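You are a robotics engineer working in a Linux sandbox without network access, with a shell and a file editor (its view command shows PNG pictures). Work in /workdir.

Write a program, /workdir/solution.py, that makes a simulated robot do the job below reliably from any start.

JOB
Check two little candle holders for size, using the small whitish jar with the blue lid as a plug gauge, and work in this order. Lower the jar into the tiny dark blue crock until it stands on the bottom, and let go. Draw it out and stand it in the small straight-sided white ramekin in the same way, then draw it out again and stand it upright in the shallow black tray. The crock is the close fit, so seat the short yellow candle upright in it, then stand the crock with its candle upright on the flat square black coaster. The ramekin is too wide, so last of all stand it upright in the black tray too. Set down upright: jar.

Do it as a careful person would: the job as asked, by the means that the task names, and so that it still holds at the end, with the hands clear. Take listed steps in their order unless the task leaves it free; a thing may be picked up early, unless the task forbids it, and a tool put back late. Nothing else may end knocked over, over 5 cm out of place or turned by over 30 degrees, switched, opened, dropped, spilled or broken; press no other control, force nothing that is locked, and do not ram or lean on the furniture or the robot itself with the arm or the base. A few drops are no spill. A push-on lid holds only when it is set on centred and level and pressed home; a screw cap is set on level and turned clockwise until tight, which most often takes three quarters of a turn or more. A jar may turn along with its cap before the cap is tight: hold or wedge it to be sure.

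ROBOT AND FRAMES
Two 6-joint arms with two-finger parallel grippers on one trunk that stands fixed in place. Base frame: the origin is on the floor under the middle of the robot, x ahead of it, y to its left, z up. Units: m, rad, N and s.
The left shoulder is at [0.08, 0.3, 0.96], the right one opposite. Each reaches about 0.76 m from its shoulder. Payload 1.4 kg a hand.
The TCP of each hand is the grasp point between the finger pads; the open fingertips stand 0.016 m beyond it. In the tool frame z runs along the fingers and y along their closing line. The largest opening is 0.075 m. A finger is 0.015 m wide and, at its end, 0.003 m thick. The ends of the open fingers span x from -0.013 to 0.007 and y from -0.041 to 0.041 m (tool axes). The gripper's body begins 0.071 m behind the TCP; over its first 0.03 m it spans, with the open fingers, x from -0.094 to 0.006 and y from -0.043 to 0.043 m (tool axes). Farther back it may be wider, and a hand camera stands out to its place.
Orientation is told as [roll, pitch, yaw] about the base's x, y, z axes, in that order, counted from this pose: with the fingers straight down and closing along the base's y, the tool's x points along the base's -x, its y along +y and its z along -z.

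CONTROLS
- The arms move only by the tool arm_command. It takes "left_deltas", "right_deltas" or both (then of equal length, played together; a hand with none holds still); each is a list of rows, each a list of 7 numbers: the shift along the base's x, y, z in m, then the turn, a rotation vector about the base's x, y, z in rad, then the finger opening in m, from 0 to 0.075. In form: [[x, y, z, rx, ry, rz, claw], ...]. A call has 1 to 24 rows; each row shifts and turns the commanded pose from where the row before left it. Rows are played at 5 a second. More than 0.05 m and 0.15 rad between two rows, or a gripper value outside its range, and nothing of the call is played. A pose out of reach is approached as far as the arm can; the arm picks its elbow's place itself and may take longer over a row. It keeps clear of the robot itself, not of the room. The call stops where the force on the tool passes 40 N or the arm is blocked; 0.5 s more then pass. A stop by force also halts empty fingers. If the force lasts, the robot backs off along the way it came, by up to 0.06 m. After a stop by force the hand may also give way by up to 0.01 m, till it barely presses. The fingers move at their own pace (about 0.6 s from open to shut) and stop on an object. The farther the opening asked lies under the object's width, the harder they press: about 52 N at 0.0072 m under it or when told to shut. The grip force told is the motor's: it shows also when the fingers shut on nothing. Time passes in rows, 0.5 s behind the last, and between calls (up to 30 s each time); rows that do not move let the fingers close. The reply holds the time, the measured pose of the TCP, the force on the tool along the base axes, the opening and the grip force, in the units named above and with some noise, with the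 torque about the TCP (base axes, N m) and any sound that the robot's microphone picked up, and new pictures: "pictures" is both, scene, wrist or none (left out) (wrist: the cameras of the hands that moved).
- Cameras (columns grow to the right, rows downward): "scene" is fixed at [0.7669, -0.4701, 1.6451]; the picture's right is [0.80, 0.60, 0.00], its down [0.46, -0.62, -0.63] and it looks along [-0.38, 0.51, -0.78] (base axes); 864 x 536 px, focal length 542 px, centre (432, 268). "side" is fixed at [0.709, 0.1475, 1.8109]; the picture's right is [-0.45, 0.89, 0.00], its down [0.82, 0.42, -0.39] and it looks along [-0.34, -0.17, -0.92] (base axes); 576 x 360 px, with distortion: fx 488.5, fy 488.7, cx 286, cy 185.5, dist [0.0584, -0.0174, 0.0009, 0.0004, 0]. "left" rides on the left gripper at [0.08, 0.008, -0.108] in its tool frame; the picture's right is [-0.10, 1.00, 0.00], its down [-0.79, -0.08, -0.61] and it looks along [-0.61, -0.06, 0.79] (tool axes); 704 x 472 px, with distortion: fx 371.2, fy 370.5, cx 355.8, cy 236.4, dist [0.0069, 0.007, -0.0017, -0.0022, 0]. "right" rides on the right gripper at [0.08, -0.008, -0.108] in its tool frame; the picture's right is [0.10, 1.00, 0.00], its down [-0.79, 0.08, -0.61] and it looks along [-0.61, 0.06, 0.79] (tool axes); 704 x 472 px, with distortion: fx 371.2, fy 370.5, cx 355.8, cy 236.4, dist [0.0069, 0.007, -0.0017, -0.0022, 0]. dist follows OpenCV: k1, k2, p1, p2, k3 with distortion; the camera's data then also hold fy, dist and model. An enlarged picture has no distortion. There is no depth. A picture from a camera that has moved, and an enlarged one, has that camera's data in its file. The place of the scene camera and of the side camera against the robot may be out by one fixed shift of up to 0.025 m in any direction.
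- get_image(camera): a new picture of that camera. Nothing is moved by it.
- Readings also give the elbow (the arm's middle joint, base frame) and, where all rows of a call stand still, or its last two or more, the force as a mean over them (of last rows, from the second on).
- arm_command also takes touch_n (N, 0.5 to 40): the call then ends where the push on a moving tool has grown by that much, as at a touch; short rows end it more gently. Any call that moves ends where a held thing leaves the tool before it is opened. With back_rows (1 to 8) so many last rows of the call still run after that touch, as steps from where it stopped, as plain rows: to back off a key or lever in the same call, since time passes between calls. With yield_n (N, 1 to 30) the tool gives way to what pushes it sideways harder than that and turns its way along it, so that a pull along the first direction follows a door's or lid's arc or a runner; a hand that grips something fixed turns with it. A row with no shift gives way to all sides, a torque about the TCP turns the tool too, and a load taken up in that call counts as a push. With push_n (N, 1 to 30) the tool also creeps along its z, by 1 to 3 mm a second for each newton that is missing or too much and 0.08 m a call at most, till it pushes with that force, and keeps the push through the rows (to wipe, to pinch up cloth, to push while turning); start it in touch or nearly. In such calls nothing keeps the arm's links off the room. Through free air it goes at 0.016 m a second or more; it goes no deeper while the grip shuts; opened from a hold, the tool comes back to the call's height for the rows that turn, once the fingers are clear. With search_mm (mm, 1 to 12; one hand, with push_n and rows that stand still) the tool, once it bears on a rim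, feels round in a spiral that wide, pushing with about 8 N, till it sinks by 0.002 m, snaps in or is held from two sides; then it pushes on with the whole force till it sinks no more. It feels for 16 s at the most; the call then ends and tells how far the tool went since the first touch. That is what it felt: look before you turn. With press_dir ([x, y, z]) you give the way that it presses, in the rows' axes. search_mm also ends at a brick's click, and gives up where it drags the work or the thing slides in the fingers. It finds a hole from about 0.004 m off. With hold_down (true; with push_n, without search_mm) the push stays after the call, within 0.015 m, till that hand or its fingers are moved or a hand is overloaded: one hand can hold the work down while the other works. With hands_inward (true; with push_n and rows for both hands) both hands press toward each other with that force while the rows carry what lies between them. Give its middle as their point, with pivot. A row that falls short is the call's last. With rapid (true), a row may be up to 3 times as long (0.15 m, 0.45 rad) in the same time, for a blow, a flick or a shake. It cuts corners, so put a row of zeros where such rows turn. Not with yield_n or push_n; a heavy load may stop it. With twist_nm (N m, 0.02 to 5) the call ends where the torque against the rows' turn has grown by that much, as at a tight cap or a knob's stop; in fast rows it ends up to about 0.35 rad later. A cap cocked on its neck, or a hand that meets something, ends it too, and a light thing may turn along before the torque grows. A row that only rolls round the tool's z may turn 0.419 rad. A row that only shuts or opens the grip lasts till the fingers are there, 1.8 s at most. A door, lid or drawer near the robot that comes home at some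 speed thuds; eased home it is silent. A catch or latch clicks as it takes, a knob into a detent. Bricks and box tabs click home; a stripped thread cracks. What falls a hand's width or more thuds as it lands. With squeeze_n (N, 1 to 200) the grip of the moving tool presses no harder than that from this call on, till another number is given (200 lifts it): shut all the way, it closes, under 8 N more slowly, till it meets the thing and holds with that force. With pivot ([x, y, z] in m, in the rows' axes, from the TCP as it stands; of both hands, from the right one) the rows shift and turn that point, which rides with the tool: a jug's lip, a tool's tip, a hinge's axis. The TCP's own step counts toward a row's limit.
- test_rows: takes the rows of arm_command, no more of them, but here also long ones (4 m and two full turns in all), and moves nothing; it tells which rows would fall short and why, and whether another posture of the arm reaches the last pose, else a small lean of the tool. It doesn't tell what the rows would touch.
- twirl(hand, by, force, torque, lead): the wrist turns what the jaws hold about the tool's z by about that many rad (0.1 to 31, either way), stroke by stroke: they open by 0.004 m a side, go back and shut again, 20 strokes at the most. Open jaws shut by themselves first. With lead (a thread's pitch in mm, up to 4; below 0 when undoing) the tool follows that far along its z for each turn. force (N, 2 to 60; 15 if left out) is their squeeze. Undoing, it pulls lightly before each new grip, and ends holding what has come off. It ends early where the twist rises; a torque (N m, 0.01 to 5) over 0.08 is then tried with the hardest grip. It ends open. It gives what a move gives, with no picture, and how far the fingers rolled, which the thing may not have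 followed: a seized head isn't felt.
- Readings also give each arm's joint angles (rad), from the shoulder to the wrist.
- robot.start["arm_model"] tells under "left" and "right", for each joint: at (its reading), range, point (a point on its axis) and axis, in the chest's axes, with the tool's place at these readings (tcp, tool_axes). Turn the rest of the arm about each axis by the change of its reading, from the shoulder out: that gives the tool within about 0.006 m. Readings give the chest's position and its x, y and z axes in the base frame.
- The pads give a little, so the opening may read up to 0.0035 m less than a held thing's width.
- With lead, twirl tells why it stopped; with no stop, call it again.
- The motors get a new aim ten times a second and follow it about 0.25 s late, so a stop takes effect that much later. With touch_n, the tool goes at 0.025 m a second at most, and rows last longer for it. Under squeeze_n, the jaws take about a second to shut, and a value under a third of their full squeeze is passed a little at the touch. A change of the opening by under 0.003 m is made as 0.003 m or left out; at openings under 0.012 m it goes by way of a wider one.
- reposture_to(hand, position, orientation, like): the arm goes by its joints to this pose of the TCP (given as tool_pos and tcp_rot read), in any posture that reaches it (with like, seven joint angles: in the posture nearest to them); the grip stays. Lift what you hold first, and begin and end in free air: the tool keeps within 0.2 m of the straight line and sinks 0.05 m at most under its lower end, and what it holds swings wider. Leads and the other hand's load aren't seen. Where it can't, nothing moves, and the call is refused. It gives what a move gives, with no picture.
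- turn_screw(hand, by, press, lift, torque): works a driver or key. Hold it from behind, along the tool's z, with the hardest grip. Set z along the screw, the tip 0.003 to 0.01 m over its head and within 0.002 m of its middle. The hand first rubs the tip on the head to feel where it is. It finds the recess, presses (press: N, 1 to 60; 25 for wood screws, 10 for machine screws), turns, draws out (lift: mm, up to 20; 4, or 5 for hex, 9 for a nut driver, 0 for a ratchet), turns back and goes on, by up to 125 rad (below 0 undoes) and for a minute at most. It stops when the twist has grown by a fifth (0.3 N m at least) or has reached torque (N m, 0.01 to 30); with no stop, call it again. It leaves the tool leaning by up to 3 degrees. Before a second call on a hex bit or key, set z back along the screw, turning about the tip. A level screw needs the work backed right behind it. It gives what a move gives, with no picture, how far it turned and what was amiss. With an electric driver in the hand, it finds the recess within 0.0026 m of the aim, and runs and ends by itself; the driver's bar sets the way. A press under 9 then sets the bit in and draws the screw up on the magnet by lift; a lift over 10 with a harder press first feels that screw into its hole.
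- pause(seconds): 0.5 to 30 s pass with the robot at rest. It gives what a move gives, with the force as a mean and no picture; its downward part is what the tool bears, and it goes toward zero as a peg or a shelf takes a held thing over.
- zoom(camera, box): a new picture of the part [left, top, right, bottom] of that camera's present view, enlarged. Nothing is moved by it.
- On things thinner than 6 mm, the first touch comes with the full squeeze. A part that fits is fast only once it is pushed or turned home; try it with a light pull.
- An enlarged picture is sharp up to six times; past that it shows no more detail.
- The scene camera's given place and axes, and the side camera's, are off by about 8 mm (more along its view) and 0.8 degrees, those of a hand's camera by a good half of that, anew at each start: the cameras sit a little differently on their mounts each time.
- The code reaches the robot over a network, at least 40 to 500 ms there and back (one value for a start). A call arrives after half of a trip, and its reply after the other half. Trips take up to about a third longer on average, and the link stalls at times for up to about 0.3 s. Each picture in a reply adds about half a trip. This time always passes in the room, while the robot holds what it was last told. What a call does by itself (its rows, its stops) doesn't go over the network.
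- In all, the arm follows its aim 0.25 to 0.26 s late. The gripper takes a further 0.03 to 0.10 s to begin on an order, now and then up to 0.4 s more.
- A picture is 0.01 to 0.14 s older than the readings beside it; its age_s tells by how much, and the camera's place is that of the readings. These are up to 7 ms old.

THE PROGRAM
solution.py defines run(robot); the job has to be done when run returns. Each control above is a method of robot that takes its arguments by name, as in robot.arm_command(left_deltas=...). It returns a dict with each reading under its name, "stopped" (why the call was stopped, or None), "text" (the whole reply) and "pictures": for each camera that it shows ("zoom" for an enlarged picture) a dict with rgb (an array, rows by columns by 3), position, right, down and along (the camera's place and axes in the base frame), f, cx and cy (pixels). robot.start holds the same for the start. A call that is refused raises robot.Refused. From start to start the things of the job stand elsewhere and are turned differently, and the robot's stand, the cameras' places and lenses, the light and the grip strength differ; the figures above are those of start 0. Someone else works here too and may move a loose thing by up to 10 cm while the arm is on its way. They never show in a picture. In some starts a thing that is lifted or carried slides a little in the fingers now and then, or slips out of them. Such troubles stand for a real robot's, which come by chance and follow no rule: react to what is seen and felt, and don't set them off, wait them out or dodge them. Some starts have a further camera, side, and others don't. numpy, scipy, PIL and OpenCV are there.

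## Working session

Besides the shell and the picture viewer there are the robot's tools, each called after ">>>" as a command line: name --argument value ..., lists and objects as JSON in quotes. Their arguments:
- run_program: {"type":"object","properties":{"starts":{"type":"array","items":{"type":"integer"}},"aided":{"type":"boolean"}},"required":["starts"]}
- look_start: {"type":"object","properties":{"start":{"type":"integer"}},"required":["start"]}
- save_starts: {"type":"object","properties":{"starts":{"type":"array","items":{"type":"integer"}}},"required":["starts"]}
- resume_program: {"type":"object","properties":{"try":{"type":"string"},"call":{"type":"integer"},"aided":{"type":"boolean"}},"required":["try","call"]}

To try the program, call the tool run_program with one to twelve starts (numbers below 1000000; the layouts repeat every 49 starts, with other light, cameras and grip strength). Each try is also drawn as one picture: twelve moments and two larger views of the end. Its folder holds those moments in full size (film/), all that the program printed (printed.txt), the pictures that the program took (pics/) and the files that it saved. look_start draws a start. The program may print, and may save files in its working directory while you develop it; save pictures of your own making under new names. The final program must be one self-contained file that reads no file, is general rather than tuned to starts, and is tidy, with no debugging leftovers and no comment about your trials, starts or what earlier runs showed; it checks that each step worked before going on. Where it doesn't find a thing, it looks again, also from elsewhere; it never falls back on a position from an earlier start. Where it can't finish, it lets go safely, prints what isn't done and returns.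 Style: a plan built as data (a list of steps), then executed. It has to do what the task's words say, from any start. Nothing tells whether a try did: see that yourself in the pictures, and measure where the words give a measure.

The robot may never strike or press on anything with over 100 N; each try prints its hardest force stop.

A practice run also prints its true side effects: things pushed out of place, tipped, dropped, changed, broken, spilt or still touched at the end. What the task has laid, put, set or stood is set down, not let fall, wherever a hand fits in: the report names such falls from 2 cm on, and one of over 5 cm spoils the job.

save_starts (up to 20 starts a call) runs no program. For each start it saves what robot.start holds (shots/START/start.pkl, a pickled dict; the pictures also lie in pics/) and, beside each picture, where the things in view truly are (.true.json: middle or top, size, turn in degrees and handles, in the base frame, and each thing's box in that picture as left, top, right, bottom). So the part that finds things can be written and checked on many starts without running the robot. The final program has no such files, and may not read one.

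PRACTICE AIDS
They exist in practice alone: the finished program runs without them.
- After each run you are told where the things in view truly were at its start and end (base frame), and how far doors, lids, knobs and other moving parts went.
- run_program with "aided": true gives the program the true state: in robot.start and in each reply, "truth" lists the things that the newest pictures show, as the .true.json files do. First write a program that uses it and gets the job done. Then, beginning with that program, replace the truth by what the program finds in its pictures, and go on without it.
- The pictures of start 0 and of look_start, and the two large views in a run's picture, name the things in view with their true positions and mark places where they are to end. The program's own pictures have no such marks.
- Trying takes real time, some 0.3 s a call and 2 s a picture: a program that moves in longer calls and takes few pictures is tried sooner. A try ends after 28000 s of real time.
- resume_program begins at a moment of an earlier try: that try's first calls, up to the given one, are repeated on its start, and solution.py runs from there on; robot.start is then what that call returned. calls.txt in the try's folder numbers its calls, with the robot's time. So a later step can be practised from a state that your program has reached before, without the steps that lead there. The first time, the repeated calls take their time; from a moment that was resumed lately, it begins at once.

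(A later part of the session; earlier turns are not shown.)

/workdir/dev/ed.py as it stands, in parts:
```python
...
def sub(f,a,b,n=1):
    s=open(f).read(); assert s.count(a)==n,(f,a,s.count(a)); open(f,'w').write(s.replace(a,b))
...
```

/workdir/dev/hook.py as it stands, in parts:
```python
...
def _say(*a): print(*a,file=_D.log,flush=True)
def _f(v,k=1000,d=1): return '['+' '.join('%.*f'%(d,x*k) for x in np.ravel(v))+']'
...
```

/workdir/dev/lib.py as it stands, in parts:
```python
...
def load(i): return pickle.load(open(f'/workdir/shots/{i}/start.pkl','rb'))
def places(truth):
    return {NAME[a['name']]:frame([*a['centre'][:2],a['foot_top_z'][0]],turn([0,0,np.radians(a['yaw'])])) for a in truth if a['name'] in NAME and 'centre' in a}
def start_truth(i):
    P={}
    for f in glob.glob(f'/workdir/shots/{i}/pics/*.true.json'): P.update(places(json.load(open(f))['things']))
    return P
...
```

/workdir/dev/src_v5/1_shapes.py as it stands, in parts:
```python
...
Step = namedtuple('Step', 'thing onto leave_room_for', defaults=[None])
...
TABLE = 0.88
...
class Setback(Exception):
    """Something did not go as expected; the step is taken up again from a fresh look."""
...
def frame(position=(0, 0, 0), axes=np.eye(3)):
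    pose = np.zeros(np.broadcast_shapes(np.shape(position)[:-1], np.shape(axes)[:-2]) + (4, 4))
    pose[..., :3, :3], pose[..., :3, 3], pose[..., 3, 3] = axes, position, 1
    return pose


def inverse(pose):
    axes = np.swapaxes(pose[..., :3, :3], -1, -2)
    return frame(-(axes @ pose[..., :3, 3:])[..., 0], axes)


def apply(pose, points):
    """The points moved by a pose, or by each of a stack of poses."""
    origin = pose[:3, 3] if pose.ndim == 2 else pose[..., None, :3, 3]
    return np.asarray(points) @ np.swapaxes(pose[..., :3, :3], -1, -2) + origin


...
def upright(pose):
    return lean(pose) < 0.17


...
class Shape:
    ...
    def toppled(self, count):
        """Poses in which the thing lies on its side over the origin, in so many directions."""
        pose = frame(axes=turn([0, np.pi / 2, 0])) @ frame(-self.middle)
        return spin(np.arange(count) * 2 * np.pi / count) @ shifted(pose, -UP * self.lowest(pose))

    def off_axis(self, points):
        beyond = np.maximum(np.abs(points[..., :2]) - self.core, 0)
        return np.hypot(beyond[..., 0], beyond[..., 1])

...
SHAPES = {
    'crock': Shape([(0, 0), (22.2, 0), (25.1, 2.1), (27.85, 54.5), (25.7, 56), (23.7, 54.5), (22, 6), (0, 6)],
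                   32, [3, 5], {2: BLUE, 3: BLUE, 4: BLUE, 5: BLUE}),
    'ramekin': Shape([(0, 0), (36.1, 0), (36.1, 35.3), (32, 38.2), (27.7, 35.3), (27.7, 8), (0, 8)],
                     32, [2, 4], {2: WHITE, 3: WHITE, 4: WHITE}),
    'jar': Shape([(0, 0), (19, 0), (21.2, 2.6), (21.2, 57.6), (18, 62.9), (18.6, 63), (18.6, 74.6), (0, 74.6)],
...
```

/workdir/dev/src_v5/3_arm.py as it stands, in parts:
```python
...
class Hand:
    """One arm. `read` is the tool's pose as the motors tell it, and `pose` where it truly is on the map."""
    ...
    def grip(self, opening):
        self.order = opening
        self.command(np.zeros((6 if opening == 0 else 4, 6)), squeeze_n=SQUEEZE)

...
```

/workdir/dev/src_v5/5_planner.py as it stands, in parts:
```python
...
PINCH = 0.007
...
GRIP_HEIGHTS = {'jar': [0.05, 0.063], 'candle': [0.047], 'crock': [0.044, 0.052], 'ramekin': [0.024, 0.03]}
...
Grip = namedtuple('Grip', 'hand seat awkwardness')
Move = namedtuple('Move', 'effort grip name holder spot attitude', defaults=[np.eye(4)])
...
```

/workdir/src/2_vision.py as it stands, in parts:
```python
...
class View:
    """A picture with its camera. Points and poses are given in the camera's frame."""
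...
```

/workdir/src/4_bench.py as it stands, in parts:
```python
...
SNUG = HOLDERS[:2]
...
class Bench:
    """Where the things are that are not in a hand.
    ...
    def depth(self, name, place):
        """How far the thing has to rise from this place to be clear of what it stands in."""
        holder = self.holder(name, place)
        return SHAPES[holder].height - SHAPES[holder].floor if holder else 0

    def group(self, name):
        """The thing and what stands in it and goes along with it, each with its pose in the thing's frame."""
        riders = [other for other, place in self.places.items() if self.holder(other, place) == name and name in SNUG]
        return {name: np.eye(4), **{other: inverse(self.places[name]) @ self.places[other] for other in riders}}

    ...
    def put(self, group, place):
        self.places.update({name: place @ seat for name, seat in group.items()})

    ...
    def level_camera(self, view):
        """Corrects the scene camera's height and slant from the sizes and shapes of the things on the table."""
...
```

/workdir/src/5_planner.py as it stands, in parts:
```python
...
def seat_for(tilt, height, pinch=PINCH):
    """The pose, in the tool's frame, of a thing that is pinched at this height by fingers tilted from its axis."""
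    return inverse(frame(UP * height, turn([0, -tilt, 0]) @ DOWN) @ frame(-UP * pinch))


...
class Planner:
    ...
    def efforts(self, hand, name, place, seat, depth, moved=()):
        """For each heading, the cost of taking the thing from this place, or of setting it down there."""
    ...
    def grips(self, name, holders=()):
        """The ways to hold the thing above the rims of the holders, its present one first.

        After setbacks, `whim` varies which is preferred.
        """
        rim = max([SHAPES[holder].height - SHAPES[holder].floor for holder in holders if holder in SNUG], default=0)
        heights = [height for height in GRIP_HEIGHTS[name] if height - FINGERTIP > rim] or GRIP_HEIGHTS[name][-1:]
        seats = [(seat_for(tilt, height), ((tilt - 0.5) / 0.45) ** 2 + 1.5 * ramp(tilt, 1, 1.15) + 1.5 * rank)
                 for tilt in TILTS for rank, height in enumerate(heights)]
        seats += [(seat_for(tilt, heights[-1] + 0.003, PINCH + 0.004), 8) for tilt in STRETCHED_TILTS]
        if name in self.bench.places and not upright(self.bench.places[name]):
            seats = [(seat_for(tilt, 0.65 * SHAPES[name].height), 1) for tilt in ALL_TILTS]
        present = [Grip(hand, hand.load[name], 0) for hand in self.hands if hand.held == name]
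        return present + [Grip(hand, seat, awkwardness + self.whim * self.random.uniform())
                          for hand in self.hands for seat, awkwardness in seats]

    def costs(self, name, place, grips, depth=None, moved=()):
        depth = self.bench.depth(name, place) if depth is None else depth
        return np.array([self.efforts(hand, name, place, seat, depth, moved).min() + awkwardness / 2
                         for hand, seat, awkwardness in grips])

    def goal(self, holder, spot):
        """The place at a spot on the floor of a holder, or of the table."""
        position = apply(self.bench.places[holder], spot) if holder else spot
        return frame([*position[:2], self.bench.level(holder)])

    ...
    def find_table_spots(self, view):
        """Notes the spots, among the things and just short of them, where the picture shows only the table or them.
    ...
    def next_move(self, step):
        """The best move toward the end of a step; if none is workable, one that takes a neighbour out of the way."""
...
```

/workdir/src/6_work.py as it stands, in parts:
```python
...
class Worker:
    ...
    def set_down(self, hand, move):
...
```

```bash
cd /workdir && cat dev/hook.py dev/knock.py dev/build.sh dev/tp.py dev/tl.py dev/dw.py dev/ed.py
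```

```text
# ======== development harness (not part of the final file)
import os, pickle, time, traceback
_NAME={'miniature jar':'jar','miniature blue crock':'crock','ramekin':'ramekin','votive candle':'candle','slate coaster':'coaster','black drip tray':'tray'}
class _D: log=None; n=0; truth={}; pic=None; calls=0; t=0; last=None; worker=None
def _say(*a): print(*a,file=_D.log,flush=True)
def _f(v,k=1000,d=1): return '['+' '.join('%.*f'%(d,x*k) for x in np.ravel(v))+']'
class _Robot:
    def __init__(s,r): s.r=r; s.start=r.start; s.Refused=r.Refused; s.note(r.start)
    def note(s,a):
        for t in a.get('truth') or []:
            if t['name'] in _NAME and 'centre' in t: _D.truth[_NAME[t['name']]]=dict(t,call=_D.calls)
    def __getattr__(s,k):
        def f(**kw):
            a=getattr(s.r,k)(**kw); _D.calls+=1; s.note(a)
            if k=='get_image': _D.pic=a['pictures'][kw['camera']]
            if k=='zoom': z=a['pictures']['zoom']; pickle.dump(z,open('looks/z%03d.pkl'%_D.calls,'wb')); cv2.imwrite('looks/z%03d.jpg'%_D.calls,z['rgb'][...,::-1])
            if k=='arm_command':
                h='left' if 'left_deltas' in kw else 'right'; rows=np.array(kw[h+'_deltas']); p=np.array(a[h+'_tool_pos'])
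                _say('  c%d t%.0f %s n%d d%s got%s F%s o%.1f g%.0f %s'%(_D.calls,a['time_s'],h[0],len(rows),_f(rows[:,:3].sum(0)),_f(p-_D.last.get(h,p)),_f(a[h+'_ft_force'],1,0),a[h+'_opening']*1000,a[h+'_grip_force'],' '.join(filter(None,[str(a['stopped'] or ''),str(a.get('sound') or '')]))))
                _D.last[h]=p
                if 'reach' in a['text'] or a['stopped']: _say('  TEXT',a['text'][:300].replace('\n',' | '))
                pickle.dump((_D.calls,h,rows,{q:w for q,w in kw.items() if 'deltas' not in q},{q:w for q,w in a.items() if q not in('pictures','truth')}),_D.moves); _D.moves.flush()
            return a
        return f
def _wrap(cls,name,before=None,after=None):
    old=getattr(cls,name)
    def new(s,*a,**k):
        c=before(s,*a,**k) if before else None
        try: r=old(s,*a,**k)
        except Setback as e:
            if after: after(s,c,e,*a,**k)
            raise
        if after: after(s,c,r,*a,**k)
        return r
    setattr(cls,name,new)
def _state(o): return pickle.dumps({k:v for k,v in o.__dict__.items() if k not in('robot','hands','last_view')})
_match=match
def match(view,items,k):
    r=_match(view,items,k); _D.seen=(view,items); return r
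def _look0(b,hand,name,**k): return _state(b),_state(hand),hand.pose,dict(hand.load),time.process_time()
def _look1(b,c,r,hand,name,**k):
    _D.n+=1; pickle.dump((c[0],c[1],_D.pic,name,k,dict(_D.truth)),open('looks/%03d.pkl'%_D.n,'wb'))
    view,items=_D.seen; im=_D.pic['rgb'][...,::-1].copy(); txt=[]
    for j,(sh,p) in enumerate(items):
        n=[q for q in SHAPES if SHAPES[q] is sh]
        if not n: continue
        m=_match(view,items,j); txt.append('%s %.2f/%.1f'%(n[0][:3],*m[:2]))
        for u in outline(view,items,j,110)[1]:
            if np.abs(u).max()<3000: cv2.circle(im,tuple(np.round(u*16).astype(int)),14,(0,0,255),-1,cv2.LINE_AA,4)
    im=im[::-1,::-1].copy(); cv2.putText(im,'%d %s'%(_D.n,name),(5,22),0,.8,(0,0,255),2); cv2.imwrite('looks/%03d.jpg'%_D.n,im)
    tw=twist_between(c[2],hand.pose); out='L%d c%d %s %s: %s | jump%s%s'%(_D.n,_D.calls,hand.side[0],name,' '.join(txt),_f(tw[:3]),_f(tw[3:],57.3))
    if hand.load:
        n=next(iter(hand.load)); sl=twist_between(c[3][n],hand.load[n]); P=hand.pose@hand.load[n]
        out+=' slip%s lean%.1f'%(_f(apply(hand.load[n],UP*SHAPES[n].height)-apply(c[3][n],UP*SHAPES[n].height)),lean(P)*57.3)
        if name and all(_D.truth.get(q,{}).get('call')==_D.calls for q in (n,name)):
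            est=apply(P,SHAPES[n].middle)-apply(b.places[name],SHAPES[name].middle); tr=np.array(_D.truth[n]['centre'])-_D.truth[name]['centre']
            out+=' rel%s true%s'%(_f(est),_f(tr,1000,0))
    if name in b.places and (k.get('loose') or name in b.refuted): out+=' z%.1f lean%.1f'%((b.places[name][2,3]-TABLE)*1000,lean(b.places[name])*57.3)
    _say(out,'%.1fs'%(time.process_time()-c[4]),'FAIL %s'%r if isinstance(r,Setback) else '')
_wrap(Bench,'look',_look0,_look1)
def _watch1(b,c,r,view,camera,names,**k):
    moved=['%s%s'%(n,_f((b.places[n]-c[n])[:2,3],1000,0)) for n in b.places if n in c and np.abs(b.places[n]-c[n]).max()>1e-6]
    _say('W%d c%d unseen %s moved %s'%(_D.w,_D.calls,r,moved),'maperr '+' '.join(n[:3]+_f(apply(b.places[n],SHAPES[n].middle)[:2]-_D.truth[n]['centre'][:2],1000,0) for n in b.places if n in _D.truth),*['%s axis%s truetilt %s'%(n,_f(b.places[n][:3,2],1,2),_D.truth.get(n,{}).get('tilt')) for n in b.refuted if n in b.places])
def _watch0(b,view,camera,names,**k):
    _D.w+=1; pickle.dump((_state(b),_D.pic,view.blocked,camera,list(names),k,dict(_D.truth),_D.calls),open('looks/w%03d.pkl'%_D.w,'wb')); return dict(b.places)
_wrap(Bench,'watch',_watch0,_watch1)
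def _move1(p,c,m,step):
    z=inverse(m.grip.seat)[:3,2] if not isinstance(m,Setback) else 0
    if not isinstance(m,Setback): _say('MOVE',m.grip.hand.side,m.name,'>',m.holder,_f(m.spot,1000,0),'tilt %.0f effort %.1f'%(np.arctan2(z[0],-z[2])*57.3,m.effort),'' if upright(m.attitude) else 'LYING')
_wrap(Planner,'next_move',None,_move1)
_wrap(Bench,'look_closer',lambda b,v,n:b.places[n],lambda b,c,r,v,n:_say('ZOOM c%d'%_D.calls,n,_f(c[:3,2],1,2),'>',_f(b.places[n][:3,2],1,2)))
_init=Setback.__init__
def _setback(s,*a): _init(s,*a); _say('SETBACK c%d'%_D.calls,*a)
Setback.__init__=_setback
_run=run
def run(robot):
    os.makedirs('looks',exist_ok=True); _D.log=open('dbg.txt','w'); _D.moves=open('moves.pkl','wb'); pickle.dump({q:w for q,w in robot.start.items() if q!='truth'},_D.moves); _D.n=_D.calls=_D.w=0; _D.pic=robot.start['pictures']['scene']; _D.truth={}; _D.last={}
    try: _run(_Robot(robot))
    except Exception: _say(traceback.format_exc()); raise


# ======== development: lay a thing on its side on purpose, and forget it, to practise standing it up
_mk=Worker.make
def _make(s,move):
    rng=np.random.default_rng(int(abs(s.robot.start['left_tool_pos'][0])*1e6)+_SEED)
    name=_WHAT[rng.integers(len(_WHAT))]; hand=move.grip.hand
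    if move.name==name and not hand.load and not getattr(s,'_knocked',0):
        pl=s.planner; here=s.bench.places[name][:3,3]; goal=pl.goal(move.holder,move.spot)[:3,3]
        aim=here+(goal-here)*rng.uniform(0.2,0.7)
        gs=[Grip(hand,seat_for(t,GRIP_HEIGHTS[name][0]),0) for t in np.radians([80,75,70,65,60])]
        g=gs[int(np.argmax(pl.costs(name,s.bench.places[name],gs)<10))]
        spots=sorted(pl.spots(name,None),key=lambda p:np.linalg.norm((p-aim)[:2]))[:14]
        for _ in range(400):
            spot=spots[rng.integers(len(spots))]; att=SHAPES[name].toppled(36)[rng.integers(36)]
            c=pl.costs(name,pl.goal(None,spot)@att,[g]).min()
            if c<10: break
        _say('KNOCK',name,_f(spot),_f(att[:3,2],1,2),'cost %.1f'%c)
        for o in s.hands:
            if o is not hand: s.park(o)
        s.pick_up(hand,name,g.seat); s._knocked=1
        with suppress(Setback): s.set_down(hand,Move(0,g,name,None,spot,att))
        if not hand.load:
            s.bench.put(s.bench.group(name),frame([*spot[:2]+rng.normal(size=2)*0.03,TABLE])); s.bench.refuted[name]=[]
        raise Setback('laid down on purpose')
    return _mk(s,move)
Worker.make=_make
#!/bin/bash
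cd /workdir
if [ "$1" = final ]; then cat src/[0-9]_*.py > solution.py; else cat src/[0-9]_*.py dev/hook.py > solution.py; fi
if [ "$1" = knock ]; then cat dev/knock.py >> solution.py; echo "_WHAT='$2'.split(','); _SEED=${3:-0}" >> solution.py; fi
python -m py_compile solution.py && wc -l solution.py
from lib import *
import types,time,sys
for i in range(int(sys.argv[1]),40,2):
    rb=types.SimpleNamespace(start=load(i)); H=[Hand(rb,h) for h in ('left','right')]; B=Bench(rb,H); v=View(rb.start['pictures']['scene']); B.places=start_truth(i); B.level_camera(v); pl=Planner(B,H); pl.find_table_spots(v); B.places=start_truth(i); out=[]; t=time.time()
    for step in PLAN:
        for k in range(4):
            m=pl.next_move(step); g=pl.goal(m.holder,m.spot)
            tilt=np.degrees(lean(inverse(m.grip.seat)@frame(axes=DOWN)))
            a=pl.efforts(m.grip.hand,m.name,B.places[m.name],m.grip.seat,B.depth(m.name,B.places[m.name])).min(); b=pl.efforts(m.grip.hand,m.name,g,m.grip.seat,B.depth(m.name,g)).min()
            out.append('%s%s>%s%.0f:%.0f,%.0f'%(m.grip.hand.side[0].upper(),m.name[:3],(m.holder or '___')[:3],tilt,a,b))
            B.put(B.group(m.name),g)
            if m.holder: break
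    print(i,len(pl.table_spots),'%.0fs'%(time.time()-t),' '.join(out),flush=True)
from lib import *
import types,time,sys
rng=np.random.default_rng(int(sys.argv[1]))
for i in range(int(sys.argv[1]),40,2):
    rb=types.SimpleNamespace(start=load(i)); H=[Hand(rb,h) for h in ('left','right')]; B=Bench(rb,H); v=View(rb.start['pictures']['scene']); B.places=start_truth(i); B.level_camera(v); pl=Planner(B,H); pl.find_table_spots(v); B.places=start_truth(i); out=[]; t=time.time()
    name=['jar','candle'][rng.integers(2)]; a,b=B.places[name][:3,3],B.places['crock'][:3,3]
    while True:
        p=frame(a+(b-a)*rng.uniform()+np.r_[rng.normal(size=2)*0.04,0])
        if pl.room_at(name,p,None)>0.015: break
    yaw=rng.integers(36); B.places[name]=p@SHAPES[name].toppled(36)[yaw]; B.refuted[name]=[]
    for k in range(4):
        m=pl.next_move(Step(name,None)); g=pl.goal(m.holder,m.spot)@m.attitude
        z=inverse(m.grip.seat)[:3,2]; tilt=np.degrees(np.arctan2(z[0],-z[2]))
        a=pl.efforts(m.grip.hand,m.name,B.places[m.name],m.grip.seat,B.depth(m.name,B.places[m.name])).min(); b=pl.efforts(m.grip.hand,m.name,g,m.grip.seat,B.depth(m.name,g)).min()
        out.append('%s>%s%.0f:%.0f,%.0f'%(m.grip.hand.side[0].upper(),'up' if upright(g) else 'lie',tilt,a,b))
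        B.put(B.group(m.name),g)
        if upright(g) or m.effort>50: break
    print(i,name,np.round(p[:2,3],2),'top toward',yaw*10,'%.0fs'%(time.time()-t),' '.join(out),'FAIL'*bool(m.effort>50),flush=True)
from lib import *
import sys,types
def restore_w(f):
    b,pic,blocked,camera,names,k,truth,calls=pickle.load(open(f,'rb'))
    B=Bench.__new__(Bench); B.__dict__.update(pickle.loads(b)); B.hands=[]
    v=View(pic); v.blocked=blocked
    return B,v,pic,camera,names,k,truth,calls
if __name__=='__main__':
    B,v,pic,camera,names,k,truth,calls=restore_w(sys.argv[1])
    for n in B.places:
        it=[(SHAPES[q],inverse(camera)@p) for q,p in B.places.items()]
        q,f=B.examine(v,camera,B.group(n),B.places[n]); print(n,'old',np.round(match(v,it,list(B.places).index(n)),2),'examined %.2f'%q,np.round(twist_between(B.places[n],f)*1000))
    a=draw(v,pic['rgb'],[(SHAPES[q],inverse(camera)@p) for q,p in B.places.items()])
    print(B.watch(v,camera,names,**k))
    b=draw(v,pic['rgb'],[(SHAPES[q],inverse(camera)@p) for q,p in B.places.items()])
    cv2.imwrite('/tmp/d.png',np.hstack([a,b]))
S,V,A,B,P,W=['/workdir/src/%s.py'%n for n in ('1_shapes','2_vision','3_arm','4_bench','5_planner','6_work')]
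def sub(f,a,b,n=1):
    s=open(f).read(); assert s.count(a)==n,(f,a,s.count(a)); open(f,'w').write(s.replace(a,b))
def span(f,a,b,new):
    s=open(f).read(); assert s.count(a)==1,(a,s.count(a)); i=s.index(a); j=s.index(b,i+1) if b else len(s); open(f,'w').write(s[:i]+new+s[j:])
```

```bash
cd /workdir/dev && python - <<'E'
from ed import *
sub(P,"""        seats += [(seat_for(tilt, heights[-1] + 0.003, PINCH + 0.004), 8) for tilt in STRETCHED_TILTS]
""","""        if name in SNUG:
            seats += [(seat_for(tilt, heights[-1] + 0.003, PINCH + 0.004), 8) for tilt in STRETCHED_TILTS]
""")
E
cat lib.py | head -40; export OMP_NUM_THREADS=1; (python tp.py 0 > /tmp/tp0.txt 2>&1 &) ; python tp.py 1 > /tmp/tp1.txt 2>&1; sleep 20; sort -n /tmp/tp0.txt /tmp/tp1.txt | grep '___'
```

```text
import glob, pickle, json, numpy as np
exec(''.join(open(f).read() for f in sorted(glob.glob('/workdir/src/[0-9]_*.py'))))
NAME={'miniature jar':'jar','miniature blue crock':'crock','ramekin':'ramekin','votive candle':'candle','slate coaster':'coaster','black drip tray':'tray'}
def load(i): return pickle.load(open(f'/workdir/shots/{i}/start.pkl','rb'))
def places(truth):
    return {NAME[a['name']]:frame([*a['centre'][:2],a['foot_top_z'][0]],turn([0,0,np.radians(a['yaw'])])) for a in truth if a['name'] in NAME and 'centre' in a}
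def start_truth(i):
    P={}
    for f in glob.glob(f'/workdir/shots/{i}/pics/*.true.json'): P.update(places(json.load(open(f))['things']))
    return P
def draw(view,rgb,items):
    im=rgb[...,::-1].copy(); im[view.blocked>0]=im[view.blocked>0]//2+np.uint8([0,40,0])
    for k in range(len(items)):
        for u in outline(view,items,k,150)[1]:
            if np.abs(u).max()<3000: cv2.circle(im,tuple(np.round(u*16).astype(int)),12,(0,0,255),-1,cv2.LINE_AA,4)
    return im
8 137 5s Rjar>cro60:0,1 Lram>___45:0,0 Rjar>ram60:1,0 Ljar>tra45:0,0 Rcan>cro60:0,0 Rcro>coa55:0,0 Lram>tra40:0,0
19 121 6s Rcro>___65:4,1 Ljar>cro40:0,0 Ljar>ram55:0,0 Ljar>tra55:0,0 Lcan>cro40:0,0 Rcro>coa35:0,0 Lram>tra45:0,0
25 125 6s Rcro>___65:5,3 Ljar>cro45:0,0 Ljar>ram55:0,1 Ljar>tra55:0,0 Lcan>cro35:0,0 Rcro>coa40:0,0 Lram>tra50:0,0
34 112 4s Rcro>___65:6,1 Rjar>cro50:0,0 Ljar>ram50:0,0 Ljar>tra50:0,0 Rcan>cro40:0,0 Rcro>coa35:0,0 Lram>tra45:0,0
```

```bash
cd /workdir/dev && cat > knock.py <<'E'


# ======== development: lay a thing on its side on purpose, and forget it, to practise standing it up
_pu=Worker.pick_up
def _pick(s,hand,name,seat):
    rng=np.random.default_rng(int(abs(s.robot.start['left_tool_pos'][0])*1e6)+_SEED)
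    what=_WHAT[rng.integers(len(_WHAT))]
    if name==what and not getattr(s,'_knocked',0):
        pl=s.planner; here=s.bench.places[name][:3,3]; goal=s.bench.places['coaster' if name=='crock' else 'crock'][:3,3]
        aim=here+(goal-here)*rng.uniform(0.2,0.7)
        gs=[Grip(hand,seat_for(t,GRIP_HEIGHTS[name][0]),0) for t in np.radians([80,75,70,65,60])]
        g=gs[int(np.argmax(pl.costs(name,s.bench.places[name],gs)<10))]
        spots=sorted(pl.spots(name,None),key=lambda p:np.linalg.norm((p-aim)[:2]))[:14]
        for _ in range(400):
            spot=spots[rng.integers(len(spots))]; att=SHAPES[name].toppled(36)[rng.integers(36)]
            c=pl.costs(name,pl.goal(None,spot)@att,[g]).min()
            if c<10: break
        _say('KNOCK',name,_f(spot),_f(att[:3,2],1,2),'cost %.1f'%c)
        _pu(s,hand,name,g.seat); s._knocked=1
        with suppress(Setback): s.set_down(hand,Move(0,g,name,None,spot,att))
        if not hand.load:
            s.bench.put(s.bench.group(name),frame([*spot[:2]+rng.normal(size=2)*0.03,TABLE])); s.bench.refuted[name]=[]
        raise Setback('laid down on purpose')
    return _pu(s,hand,name,seat)
Worker.pick_up=_pick
E
cat > tl.py <<'E'
from lib import *
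import types,time,sys
rng=np.random.default_rng(int(sys.argv[1])+10)
ROOM=float(sys.argv[2]) if len(sys.argv)>2 else 0.002
for i in range(int(sys.argv[1]),40,2):
    rb=types.SimpleNamespace(start=load(i)); H=[Hand(rb,h) for h in ('left','right')]; B=Bench(rb,H); v=View(rb.start['pictures']['scene']); B.places=start_truth(i); B.level_camera(v); pl=Planner(B,H); pl.find_table_spots(v); B.places=start_truth(i); out=[]; t=time.time()
    name=['jar','candle'][rng.integers(2)]; a,b=B.places[name][:3,3],B.places['crock'][:3,3]
    sh=SHAPES[name]
    while True:
        p=frame(a+(b-a)*rng.uniform()+np.r_[rng.normal(size=2)*0.04,0]); yaw=rng.integers(36); L=p@sh.toppled(36)[yaw]
        pts=apply(L,sh.grid.reshape(-1,3)); room=min(SHAPES[o].off_axis(apply(inverse(q),pts)).min()-SHAPES[o].rim for o,q in B.places.items() if o!=name)
        if ROOM<room<ROOM+0.02: break
    B.places[name]=L; B.refuted[name]=[]; fail=False
    for k in range(5):
        try: m=pl.next_move(Step(name,None))
        except Setback: fail=True; break
        g=pl.goal(m.holder,m.spot)@m.attitude
        z=inverse(m.grip.seat)[:3,2]; tilt=np.degrees(np.arctan2(z[0],-z[2]))
        a=pl.efforts(m.grip.hand,m.name,B.places[m.name],m.grip.seat,B.depth(m.name,B.places[m.name])).min(); b=pl.efforts(m.grip.hand,m.name,g,m.grip.seat,B.depth(m.name,g)).min()
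        out.append('%s%s>%s%.0f:%.0f,%.0f'%(m.grip.hand.side[0].upper(),m.name[:3],'up' if upright(g) else 'lie',tilt,a,b))
        B.put(B.group(m.name),g)
        if upright(g) and m.name==name: break
    near=min((SHAPES[o].off_axis(apply(inverse(q),pts)).min()-SHAPES[o].rim,o) for o,q in start_truth(i).items() if o!=name)
    print(i,name,np.round(p[:2,3],2),'near %s %.0f'%(near[1],near[0]*1000),'top toward',yaw*10,'%.0fs'%(time.time()-t),' '.join(out),'FAIL'*fail,flush=True)
E
export OMP_NUM_THREADS=1; (timeout 500 python tl.py 0 > /tmp/tp0.txt 2>&1 &) ; timeout 500 python tl.py 1 > /tmp/tp1.txt 2>&1; sleep 20; sort -n /tmp/tp0.txt /tmp/tp1.txt
```

```text
0 candle [ 0.49 -0.17] near ramekin 14 top toward 140 19s Rram>up35:1,0 Rcan>up50:9,0 
1 jar [ 0.64 -0.12] near crock 5 top toward 40 28s Rcro>up50:1,0 Rjar>lie140:1,0 Ljar>up60:5,0 
2 candle [ 0.49 -0.18] near crock 9 top toward 110 9s Rcan>lie-80:4,0 Rcan>up-40:1,1 
3 jar [ 0.57 -0.22] near crock 3 top toward 180 7s Rjar>up-50:0,2 
4 candle [ 0.66 -0.11] near crock 4 top toward 130 26s Rcro>up55:0,0 FAIL
5 jar [ 0.56 -0.13] near candle 6 top toward 280 24s Rcan>up30:0,0 Rcro>up40:0,0 Rjar>up60:7,0 
6 jar [ 0.57 -0.09] near crock 19 top toward 170 17s Rcro>up30:0,0 Rjar>up-50:0,2 
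7 candle [ 0.52 -0.08] near jar 14 top toward 320 26s Rcan>lie100:4,1 Lcan>up-40:2,2 
8 jar [ 0.54 -0.06] near candle 11 top toward 290 31s Rcan>up40:0,0 Rjar>up-60:9,6 
9 jar [ 0.48 -0.01] near candle 8 top toward 70 26s Lcan>up30:1,0 Lcro>up40:0,0 Ljar>up-60:4,5 
10 candle [ 0.56 -0.04] near crock 5 top toward 130 5s Lcan>up-40:1,1 
11 jar [ 0.57 -0.04] near ramekin 19 top toward 20 23s Rjar>lie130:6,1 Ljar>up-50:1,2 
12 jar [ 0.63 -0.08] near crock 4 top toward 110 54s Rcro>up55:0,0 Lram>up40:0,0 FAIL
13 candle [ 0.6  -0.01] near crock 18 top toward 120 15s Lcro>up45:0,0 Lcan>up-40:3,2 
14 candle [ 0.63 -0.14] near crock 3 top toward 190 11s Rcro>up50:0,0 Rcan>up-40:1,3 
15 jar [ 0.52 -0.04] near crock 13 top toward 270 12s Rcro>up35:0,0 Rjar>up-50:1,2 
16 jar [ 0.48 -0.17] near crock 3 top toward 350 21s Rcro>up30:0,0 Rjar>lie110:0,1 Ljar>up-50:4,2 
17 jar [ 0.6  -0.12] near crock 5 top toward 190 5s Rjar>up-60:0,6 
18 jar [0.46 0.03] near crock 17 top toward 0 26s Rcro>up30:0,0 Ljar>lie110:0,4 Rjar>up-50:0,2 
19 jar [ 0.75 -0.  ] near crock 12 top toward 190 32s Rcro>up65:4,1 FAIL
20 jar [ 0.56 -0.01] near crock 14 top toward 200 3s Rjar>up-50:0,2 
21 candle [ 0.49 -0.  ] near jar 12 top toward 330 5s  FAIL
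22 candle [ 0.64 -0.11] near ramekin 9 top toward 70 42s Rcro>up30:0,0 Rcan>lie140:5,1 Lcan>up-40:2,1 
23 candle [0.45 0.08] near jar 22 top toward 350 23s Ljar>up25:0,0 Lcan>lie100:0,1 Rcan>up-40:1,1 
24 jar [ 0.54 -0.07] near crock 17 top toward 40 22s Rjar>lie130:0,1 Ljar>up60:2,0 
25 candle [ 0.51 -0.05] near jar 18 top toward 80 16s Rcan>lie140:4,9 Lcan>up50:3,0 
26 jar [0.56 0.04] near ramekin 3 top toward 180 2s  FAIL
27 jar [0.56 0.11] near ramekin 20 top toward 220 2s Ljar>up-40:1,1 
28 jar [0.56 0.09] near ramekin 13 top toward 20 14s Ljar>lie130:4,5 Rjar>up60:1,0 
29 jar [0.58 0.15] near ramekin 13 top toward 40 16s Ljar>lie140:1,1 Rjar>up50:3,0 
30 jar [ 0.52 -0.1 ] near crock 14 top toward 140 6s Rjar>up60:2,0 
31 candle [0.57 0.02] near crock 16 top toward 280 32s Lcro>up40:0,0 Lcan>lie140:2,7 Rcan>up50:2,0 
32 candle [0.49 0.32] near crock 2 top toward 240 4s Lcan>up-40:2,1 
33 jar [0.44 0.08] near ramekin 20 top toward 10 26s Ljar>lie100:0,0 Rjar>up-50:0,2 
34 jar [ 0.71 -0.02] near crock 16 top toward 30 34s Rcro>up65:6,1 Lram>up50:1,1 FAIL
35 jar [0.56 0.02] near crock 13 top toward 350 15s Ljar>lie140:0,1 Rjar>up60:2,0 
36 jar [ 0.51 -0.06] near crock 10 top toward 160 6s Ljar>up-40:0,1 
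37 candle [ 0.52 -0.05] near crock 15 top toward 30 17s Rcan>lie120:5,2 Lcan>up-40:1,2 
38 candle [ 0.65 -0.13] near crock 13 top toward 40 16s Rcro>up55:3,0 FAIL
39 jar [ 0.58 -0.07] near crock 19 top toward 240 21s Rcro>up45:0,0 Rjar>up-50:0,2 
```

```bash
cd /workdir && dev/build.sh
```

```text
1671 solution.py
```

>>> run_program --starts '[34]' --aided true

```text
start 34: the program ran to its end; ended at 402 s after 275 calls; force stops 0; side effects: none; picture: runs/026_start34/film.png
truly, at the start (base frame, m): miniature jar middle [0.628, -0.035, 0.917], turned 176.0 degrees; blue pot top [0.743, -0.069, 0.886], turned 71.0 degrees; ramekin top [0.634, 0.078, 0.888], turned 39.0 degrees; black drip tray middle [0.583, 0.35, 0.892], turned 176.0 degrees; votive candle middle [0.501, 0.008, 0.905], turned -42.0 degrees; miniature blue crock middle [0.743, -0.069, 0.908], turned 71.0 degrees; slate coaster middle [0.576, -0.187, 0.884], turned 145.0 degrees; ramekin middle [0.634, 0.078, 0.897], turned 39.0 degrees; canning table middle drawer middle [0.656, 0.45, 0.743], slid to 0.0 (shut 0.0, open 0.36); canning table right drawer middle [0.656, -0.143, 0.743], slid to 0.0 (shut 0.0, open 0.36); juice glass middle [0.81, -0.25, 0.925], turned -90.0 degrees; half-frozen pork cube middle [0.787, 0.503, 0.898], turned 150.0 degrees; half-frozen pork cube middle [0.81, 0.464, 0.898], turned -90.0 degrees
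truly, at the end (base frame, m): miniature jar middle [0.639, 0.363, 0.921], turned -163.0 degrees; blue pot top [0.579, -0.187, 0.894], turned 61.0 degrees; ramekin top [0.546, 0.355, 0.892], turned 70.0 degrees; black drip tray middle [0.583, 0.35, 0.892], turned 176.0 degrees; votive candle middle [0.58, -0.187, 0.919], turned -59.0 degrees; miniature blue crock middle [0.579, -0.187, 0.916], turned 61.0 degrees; slate coaster middle [0.576, -0.187, 0.884], turned 145.0 degrees; ramekin middle [0.546, 0.355, 0.901], turned 70.0 degrees
truly, parts that move: canning table middle drawer slides from 0 (shut) to 360 (open) mm: 0 at the start, 0 to 0 on the way, 0 at the end; canning table right drawer slides from 0 (shut) to 360 (open) mm: 0 at the start, 0 to 0 on the way, 0 at the end; citrus press lever turns from 0 (shut) to 85 (open) degrees: 0 at the start, 0 to 0 on the way, 0 at the end
```

```bash
cd /workdir/runs/026_start34 && cat printed.txt; grep -v '^  c' dbg.txt | cut -c1-200
```

```text
W1 c0 unseen [] moved [] maperr ram[-7 17] cro[-7 20] can[-5 16] jar[-6 18] tra[-9 12] coa[-4 20]
W2 c3 unseen [] moved [] maperr ram[-7 17] cro[-7 19] can[-5 16] jar[-6 18] tra[-9 12] coa[-4 20]
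MOVE right crock > None [550 -75 880] tilt 68 effort 24.3 
W3 c7 unseen [] moved [] maperr ram[3 -0] cro[6 -1] can[3 -3] jar[5 -2] tra[1 1] coa[5 -3]
L1 c8 r None: ram 0.93/0.7 cro 0.83/1.0 can 0.97/1.0 jar 0.83/0.8 tra 0.96/0.5 coa 0.97/1.0 | jump[2.4 -3.4 2.9][-1.7 -1.4 1.1] 1.6s 
MOVE right crock > None [550 -75 880] tilt 68 effort 23.0 
W4 c10 unseen [] moved [] maperr ram[3 -1] cro[6 -1] can[3 -2] jar[5 -1] tra[1 -1] coa[5 -3]
L2 c11 r crock: cro 0.98/0.8 jar 0.84/0.5 | jump[0.5 4.0 -4.7][-0.0 0.5 0.0] 0.2s 
L3 c15 r crock: cro 0.87/0.9 jar 0.67/0.4 | jump[-0.3 1.0 0.2][-0.1 0.1 0.3] 0.2s 
L4 c18 r crock: cro 0.83/1.0 | jump[0.5 0.2 0.4][-0.0 -0.2 0.1] 0.1s 
W5 c26 unseen [] moved [] maperr ram[3 -1] can[3 -2] jar[5 -1] tra[1 -1] coa[5 -3]
L5 c27 r None: cro 0.80/0.8 ram 0.89/0.8 can 0.83/0.8 jar 0.96/0.2 tra 0.59/0.2 coa 0.00/0.0 | jump[-1.9 -1.9 0.9][-0.1 -0.3 -0.1] slip[-0.2 -0.2 -0.3] lean1.5 0.3s 
L6 c30 r None: cro 0.86/0.9 ram 0.78/0.9 can 0.48/0.7 jar 0.00/0.0 tra 0.00/0.1 coa 1.00/0.3 | jump[-0.1 1.3 0.2][0.0 -0.2 0.1] slip[-0.5 -0.2 0.8] lean0.5 0.3s 
L7 c36 r None: cro 0.83/0.8 ram 0.96/1.0 can 0.92/0.7 jar 0.00/0.0 tra 0.00/0.0 coa 0.98/0.3 | jump[-0.5 -0.2 -0.1][-0.1 -0.0 0.2] slip[0.0 -0.0 0.0] lean0.2 0.3s 
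L8 c43 r crock: ram 0.96/0.8 can 0.89/0.7 jar 0.96/0.5 tra 0.52/0.4 coa 0.00/0.0 cro 0.96/0.8 | jump[1.5 -0.3 0.7][-0.2 -0.0 -0.1] z0.8 lean0.1 0.4s 
MOVE right jar > crock [0 0 0] tilt 55 effort 1.3 
W6 c45 unseen [] moved [] maperr ram[4 -1] can[3 -3] jar[6 -1] tra[1 0] coa[5 -2] cro[2 -4]
L9 c46 r jar: ram 0.95/0.9 can 0.92/0.4 jar 0.78/0.8 tra 0.97/1.0 cro 0.20/0.5 | jump[1.6 0.5 -0.3][-0.1 -0.1 0.1] 0.3s 
L10 c49 r jar: ram 0.95/0.7 can 0.57/0.2 jar 0.76/1.0 tra 0.89/0.8 cro 0.98/0.7 | jump[0.8 -1.5 -0.5][-0.0 -0.1 -0.0] 0.4s 
L11 c52 r jar: ram 0.77/0.4 jar 0.72/0.9 tra 0.82/0.6 cro 0.85/0.5 | jump[0.4 0.7 1.3][0.0 -0.2 0.2] 0.3s 
W7 c61 unseen [] moved [] maperr ram[3 -1] can[4 -4] tra[1 1] coa[5 -2] cro[4 -3]
L12 c62 r crock: jar 0.91/0.8 ram 0.98/1.0 can 0.97/0.5 tra 0.76/0.3 coa 0.00/0.0 cro 0.94/0.8 | jump[-0.1 -0.1 1.6][0.2 0.0 0.3] slip[-0.3 -0.2 -0.0] lean0.6 rel[-36.4 -76.5 88.4] true[-38 -77 89] 0.
L13 c65 r crock: jar 0.90/0.8 ram 0.97/1.0 can 0.96/0.3 tra 0.93/0.3 cro 0.95/0.4 | jump[0.0 -0.9 0.6][-0.1 -0.1 0.1] slip[-0.1 0.1 0.3] lean0.2 rel[-16.8 -35.1 82.4] true[-18 -35 83] 0.4s 
L14 c68 r crock: jar 0.95/0.8 ram 0.95/1.0 tra 0.89/0.3 cro 0.97/0.2 | jump[0.3 -0.0 0.1][-0.0 -0.1 0.1] slip[0.2 0.1 -0.3] lean0.7 rel[-0.0 0.7 70.3] true[0 0 71] 0.3s 
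L15 c71 r crock: jar 0.90/0.6 ram 0.93/1.0 can 0.96/0.4 tra 0.74/0.3 coa 0.00/0.0 cro 0.95/0.5 | jump[0.1 0.8 0.2][-0.0 -0.1 0.1] slip[0.0 0.1 -0.2] lean0.5 rel[-0.7 1.9 52.8] true[-2 2 54] 0.5s 
L16 c81 r jar: ram 0.95/0.9 can 0.97/0.7 tra 0.82/0.4 coa 1.00/0.2 cro 0.99/0.7 jar 0.86/0.7 | jump[0.4 -1.9 0.3][-0.1 -0.2 -0.2] z6.0 lean0.6 0.5s 
MOVE left jar > ramekin [0 0 0] tilt 55 effort 1.0 
W8 c86 unseen [] moved [] maperr ram[4 -1] can[3 -4] tra[2 1] coa[5 -3] cro[3 -3] jar[5 -2]
L17 c87 l None: ram 0.90/0.8 can 0.96/1.0 coa 0.96/0.4 cro 0.85/0.8 jar 0.93/0.7 | jump[4.2 7.7 -6.5][3.4 2.4 0.9] 1.4s 
MOVE left jar > ramekin [0 0 0] tilt 50 effort 0.9 
W9 c89 unseen ['coaster', 'crock', 'jar'] moved [] maperr ram[3 -1] can[3 -2] tra[2 1] coa[5 -4] cro[4 -3] jar[4 -3]
L18 c90 l jar: ram 1.00/0.3 coa 0.95/0.7 cro 0.87/0.7 jar 0.90/0.7 | jump[1.5 -1.0 -1.2][0.4 0.2 -0.2] 0.4s 
L19 c93 l jar: can 0.74/0.3 coa 0.97/0.7 cro 0.95/0.7 jar 0.92/0.6 | jump[2.3 -0.2 -1.1][0.0 -0.2 0.0] 0.3s 
L20 c96 l jar: coa 0.97/0.7 cro 0.78/0.8 jar 0.92/0.6 | jump[1.7 0.7 -0.4][-0.1 -0.1 -0.0] 0.3s 
W10 c105 unseen ['ramekin', 'candle'] moved [] maperr ram[3 -1] can[2 -2] tra[2 1] coa[4 -5] cro[4 -3]
L21 c106 l ramekin: jar 0.88/0.8 ram 0.92/0.7 | jump[0.4 -2.6 0.0][-0.3 0.1 -0.2] slip[4.5 0.6 1.9] lean2.3 rel[-11.4 59.1 65.8] true[-11 60 67] 0.3s 
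L22 c112 l ramekin: jar 0.86/0.8 ram 0.92/0.5 | jump[1.1 1.5 -0.3][0.0 -0.0 0.0] slip[0.1 0.0 -0.1] lean0.7 rel[-3.5 33.3 70.3] true[-4 34 72] 0.3s 
L23 c117 l ramekin: jar 0.87/0.8 ram 0.95/0.4 | jump[1.1 0.3 -0.6][-0.1 -0.0 0.0] slip[0.3 0.0 -0.4] lean0.2 rel[1.6 -0.1 59.8] true[1 0 62] 0.3s 
L24 c122 l ramekin: jar 0.84/0.7 ram 0.95/0.6 | jump[0.0 -0.7 -1.5][0.0 0.0 -0.1] slip[0.9 0.1 -1.1] lean0.2 rel[-1.0 0.2 44.1] true[1 -1 46] 0.3s 
L25 c129 l jar: ram 0.96/0.6 coa 0.00/0.0 cro 0.99/0.5 jar 0.79/0.8 | jump[0.6 -0.3 0.2][-0.1 -0.2 0.1] z8.3 lean0.8 0.3s 
MOVE left jar > tray [45 12 0] tilt 50 effort 0.7 
W11 c131 unseen ['candle', 'crock', 'jar'] moved [] maperr ram[2 -2] can[2 -2] tra[2 1] coa[4 -5] cro[4 -2] jar[1 -1]
L26 c132 l jar: ram 0.95/0.8 can 0.76/0.3 tra 0.00/0.0 coa 0.00/0.0 cro 0.95/0.6 jar 0.88/0.8 | jump[-0.1 -0.4 -1.0][-0.0 0.1 -0.0] 0.3s 
L27 c135 l jar: ram 0.91/0.8 coa 0.00/0.0 cro 0.88/0.3 jar 0.91/0.8 | jump[0.1 -0.7 1.1][-0.0 0.0 -0.0] 0.3s 
L28 c138 l jar: ram 0.88/0.8 jar 0.88/0.7 | jump[1.0 0.1 0.2][0.0 -0.2 -0.0] 0.2s 
W12 c147 unseen [] moved [] maperr ram[2 -1] can[3 -2] tra[2 1] coa[4 -5] cro[4 -1]
L29 c148 l tray: jar 0.83/0.8 ram 0.95/0.4 tra 0.90/0.5 | jump[-0.5 -0.5 -1.5][-0.5 -0.2 -0.2] slip[-1.2 -0.0 0.2] lean1.1 rel[-68.8 -44.1 73.3] true[-66 -44 73] 0.4s 
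L30 c151 l tray: jar 0.86/0.8 tra 0.92/0.4 | jump[0.7 -1.7 1.0][-0.0 -0.0 0.0] slip[0.1 0.2 -0.1] lean0.6 rel[-4.4 -16.9 66.9] true[-2 -14 66] 0.3s 
L31 c154 l tray: jar 0.83/0.8 tra 0.98/0.5 | jump[0.6 0.1 -0.6][0.1 0.1 -0.0] slip[0.1 -0.2 -0.1] lean0.4 rel[47.3 9.1 40.8] true[50 11 40] 0.4s 
L32 c162 l jar: tra 0.95/0.4 jar 0.89/1.0 | jump[0.0 1.1 -0.2][0.1 -0.1 -0.0] z5.6 lean0.8 0.3s 
MOVE right candle > crock [0 0 0] tilt 40 effort 0.2 
W13 c166 unseen [] moved [] maperr ram[3 0] can[3 -2] tra[2 1] coa[4 -5] cro[4 -1] jar[-1 -1]
L33 c167 r candle: ram 0.95/0.9 can 0.94/1.0 tra 0.87/0.7 coa 0.88/0.2 cro 0.87/1.0 jar 0.81/0.4 | jump[-0.8 0.1 1.9][-0.3 -0.1 -0.2] 0.5s 
L34 c170 r candle: ram 0.91/0.8 can 0.92/1.0 tra 0.97/0.7 cro 0.79/1.0 jar 0.92/0.1 | jump[-0.4 1.3 -0.4][-0.0 -0.0 0.3] 0.4s 
L35 c173 r candle: ram 0.94/0.8 can 0.90/1.0 tra 0.95/0.5 cro 0.94/0.7 jar 0.82/0.1 | jump[0.6 0.2 -0.3][0.1 -0.2 0.2] 0.4s 
W14 c181 unseen ['coaster'] moved [] maperr ram[3 -1] tra[2 0] coa[4 -3] cro[3 -3] jar[1 -1]
L36 c182 r crock: can 0.90/0.8 ram 0.96/0.8 tra 0.83/0.4 coa 0.98/0.2 cro 0.91/0.6 jar 0.89/1.0 | jump[-0.1 1.5 0.2][-0.1 -0.0 0.0] slip[-0.0 0.1 0.4] lean1.9 rel[-38.5 21.7 71.8] true[-38 21 72] 0.5s
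L37 c188 r crock: can 0.86/0.8 ram 0.97/1.0 tra 0.90/0.4 coa 0.97/0.1 cro 0.95/0.5 jar 0.89/1.0 | jump[0.5 0.1 0.7][0.0 -0.1 0.1] slip[0.3 -0.1 -0.6] lean0.1 rel[-17.5 7.3 68.4] true[-17 7 68] 0.5s 
L38 c194 r crock: can 0.86/0.8 ram 0.95/1.0 tra 0.79/0.3 coa 0.95/0.1 cro 0.92/0.6 jar 0.90/0.5 | jump[1.0 -0.8 0.1][0.0 -0.2 -0.0] slip[-0.4 0.1 1.0] lean0.8 rel[1.9 -1.0 56.3] true[1 -2 57] 0.6s 
L39 c198 r crock: can 0.86/0.5 ram 0.96/1.0 tra 0.84/0.3 coa 0.99/0.3 cro 0.93/0.7 jar 0.91/0.4 | jump[0.4 -0.5 -0.5][-0.1 -0.0 0.0] slip[0.3 0.1 -0.5] lean0.2 rel[0.1 -1.4 38.8] true[0 -2 39] 0.6s 
L40 c207 r candle: ram 0.99/0.9 tra 0.96/0.4 coa 0.96/0.5 cro 0.94/1.0 jar 0.90/0.9 can 0.43/0.5 | jump[-0.1 0.0 0.6][0.1 -0.1 0.1] z6.4 lean0.2 0.5s 
MOVE right crock > coaster [0 0 0] tilt 35 effort 0.1 
W15 c209 unseen [] moved [] maperr ram[2 -0] tra[-0 -3] coa[4 -2] cro[2 -2] jar[1 1] can[1 -2]
L41 c210 r crock: ram 0.97/0.7 tra 0.95/0.4 coa 0.96/0.6 cro 0.95/1.0 jar 0.89/0.9 can 0.00/0.5 | jump[-0.2 1.0 0.7][0.1 -0.1 0.2] 0.5s 
L42 c216 r crock: ram 0.99/0.4 tra 0.74/0.4 coa 0.94/0.5 cro 0.96/1.0 jar 0.92/0.6 can 0.00/0.5 | jump[-0.1 0.2 -0.9][-0.2 0.2 -0.0] 0.7s 
L43 c219 r crock: ram 0.98/0.3 tra 0.64/0.3 coa 0.85/0.4 cro 0.93/1.0 jar 0.96/0.4 can 0.00/0.5 | jump[1.4 1.1 1.9][0.1 -0.1 0.2] 0.6s 
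W16 c225 unseen [] moved [] maperr ram[3 -1] tra[-0 -3] coa[4 -2] jar[2 1]
L44 c226 r coaster: cro 0.88/0.7 can 0.00/0.5 ram 0.95/0.8 coa 0.98/0.6 | jump[0.2 -0.0 -0.6][0.0 -0.0 -0.0] slip[-0.6 0.0 1.0] lean0.3 rel[-27.7 -4.2 50.6] true[-28 -4 50] 0.5s 
L45 c229 r coaster: cro 0.90/0.7 can 0.00/0.5 ram 0.94/0.6 coa 0.90/0.6 | jump[0.9 0.1 1.8][0.2 -0.2 0.1] slip[0.7 0.1 -0.9] lean0.3 rel[-14.0 -1.2 51.3] true[-13 -1 50] 0.4s 
L46 c232 r coaster: cro 0.91/0.7 can 0.00/0.5 ram 0.92/0.5 coa 0.86/0.5 | jump[0.7 -0.2 0.8][0.1 -0.1 0.0] slip[-0.2 -0.1 0.2] lean0.1 rel[1.5 0.4 46.0] true[2 0 45] 0.4s 
L47 c239 r crock: ram 0.97/1.0 coa 0.99/0.7 cro 0.94/1.0 can 0.37/0.5 | jump[-0.7 -1.3 0.1][0.0 -0.2 -0.2] z8.2 lean0.3 0.4s 
MOVE left ramekin > tray [-45 0 0] tilt 40 effort 0.4 
W17 c244 unseen ['ramekin'] moved [] maperr ram[2 -0] tra[-0 -3] coa[3 -2] jar[2 1] cro[2 -2] can[2 -2]
L48 c245 l ramekin: ram 0.97/1.0 coa 1.00/0.3 cro 0.86/0.3 can 0.82/0.1 | jump[2.3 3.2 -1.0][0.3 0.3 -0.1] 0.3s 
L49 c248 l ramekin: ram 0.84/1.0 coa 0.93/0.2 | jump[0.7 0.0 -0.2][-0.1 -0.1 -0.1] 0.2s 
L50 c251 l ramekin: ram 0.82/0.8 | jump[0.3 -0.2 -0.3][0.0 -0.1 -0.0] 0.2s 
W18 c258 unseen [] moved [] maperr tra[-0 -3] coa[2 -2] jar[2 1] cro[2 -2] can[4 -1]
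L51 c259 l tray: ram 0.84/0.7 tra 0.88/0.5 jar 0.03/0.2 | jump[0.2 -4.8 -0.9][-0.5 -0.1 -0.1] slip[-0.6 0.4 0.1] lean1.2 rel[-97.9 -47.1 69.0] true[-99 -45 68] 0.5s 
L52 c262 l tray: ram 0.78/0.7 tra 0.90/0.5 jar 0.06/0.3 | jump[0.2 0.2 -0.2][0.1 -0.0 -0.1] slip[-0.0 -0.1 0.0] lean0.1 rel[-69.6 -15.2 56.9] true[-70 -14 57] 0.4s 
L53 c265 l tray: ram 0.85/0.7 tra 0.81/0.6 jar 0.97/0.6 | jump[0.5 0.6 0.2][0.0 -0.4 0.1] slip[-0.1 -0.0 0.1] lean0.3 rel[-44.1 3.0 22.8] true[-44 4 22] 0.5s 
L54 c273 l ramekin: tra 0.76/0.9 jar 0.94/0.7 ram 0.94/1.0 | jump[-0.0 1.3 0.0][-0.2 0.2 0.1] z4.0 lean0.1 0.4s 
W19 c275 unseen [] moved [] maperr tra[-1 -1] coa[2 -2] jar[3 -1] cro[2 -2] can[4 -1] ram[-1 -2]
```

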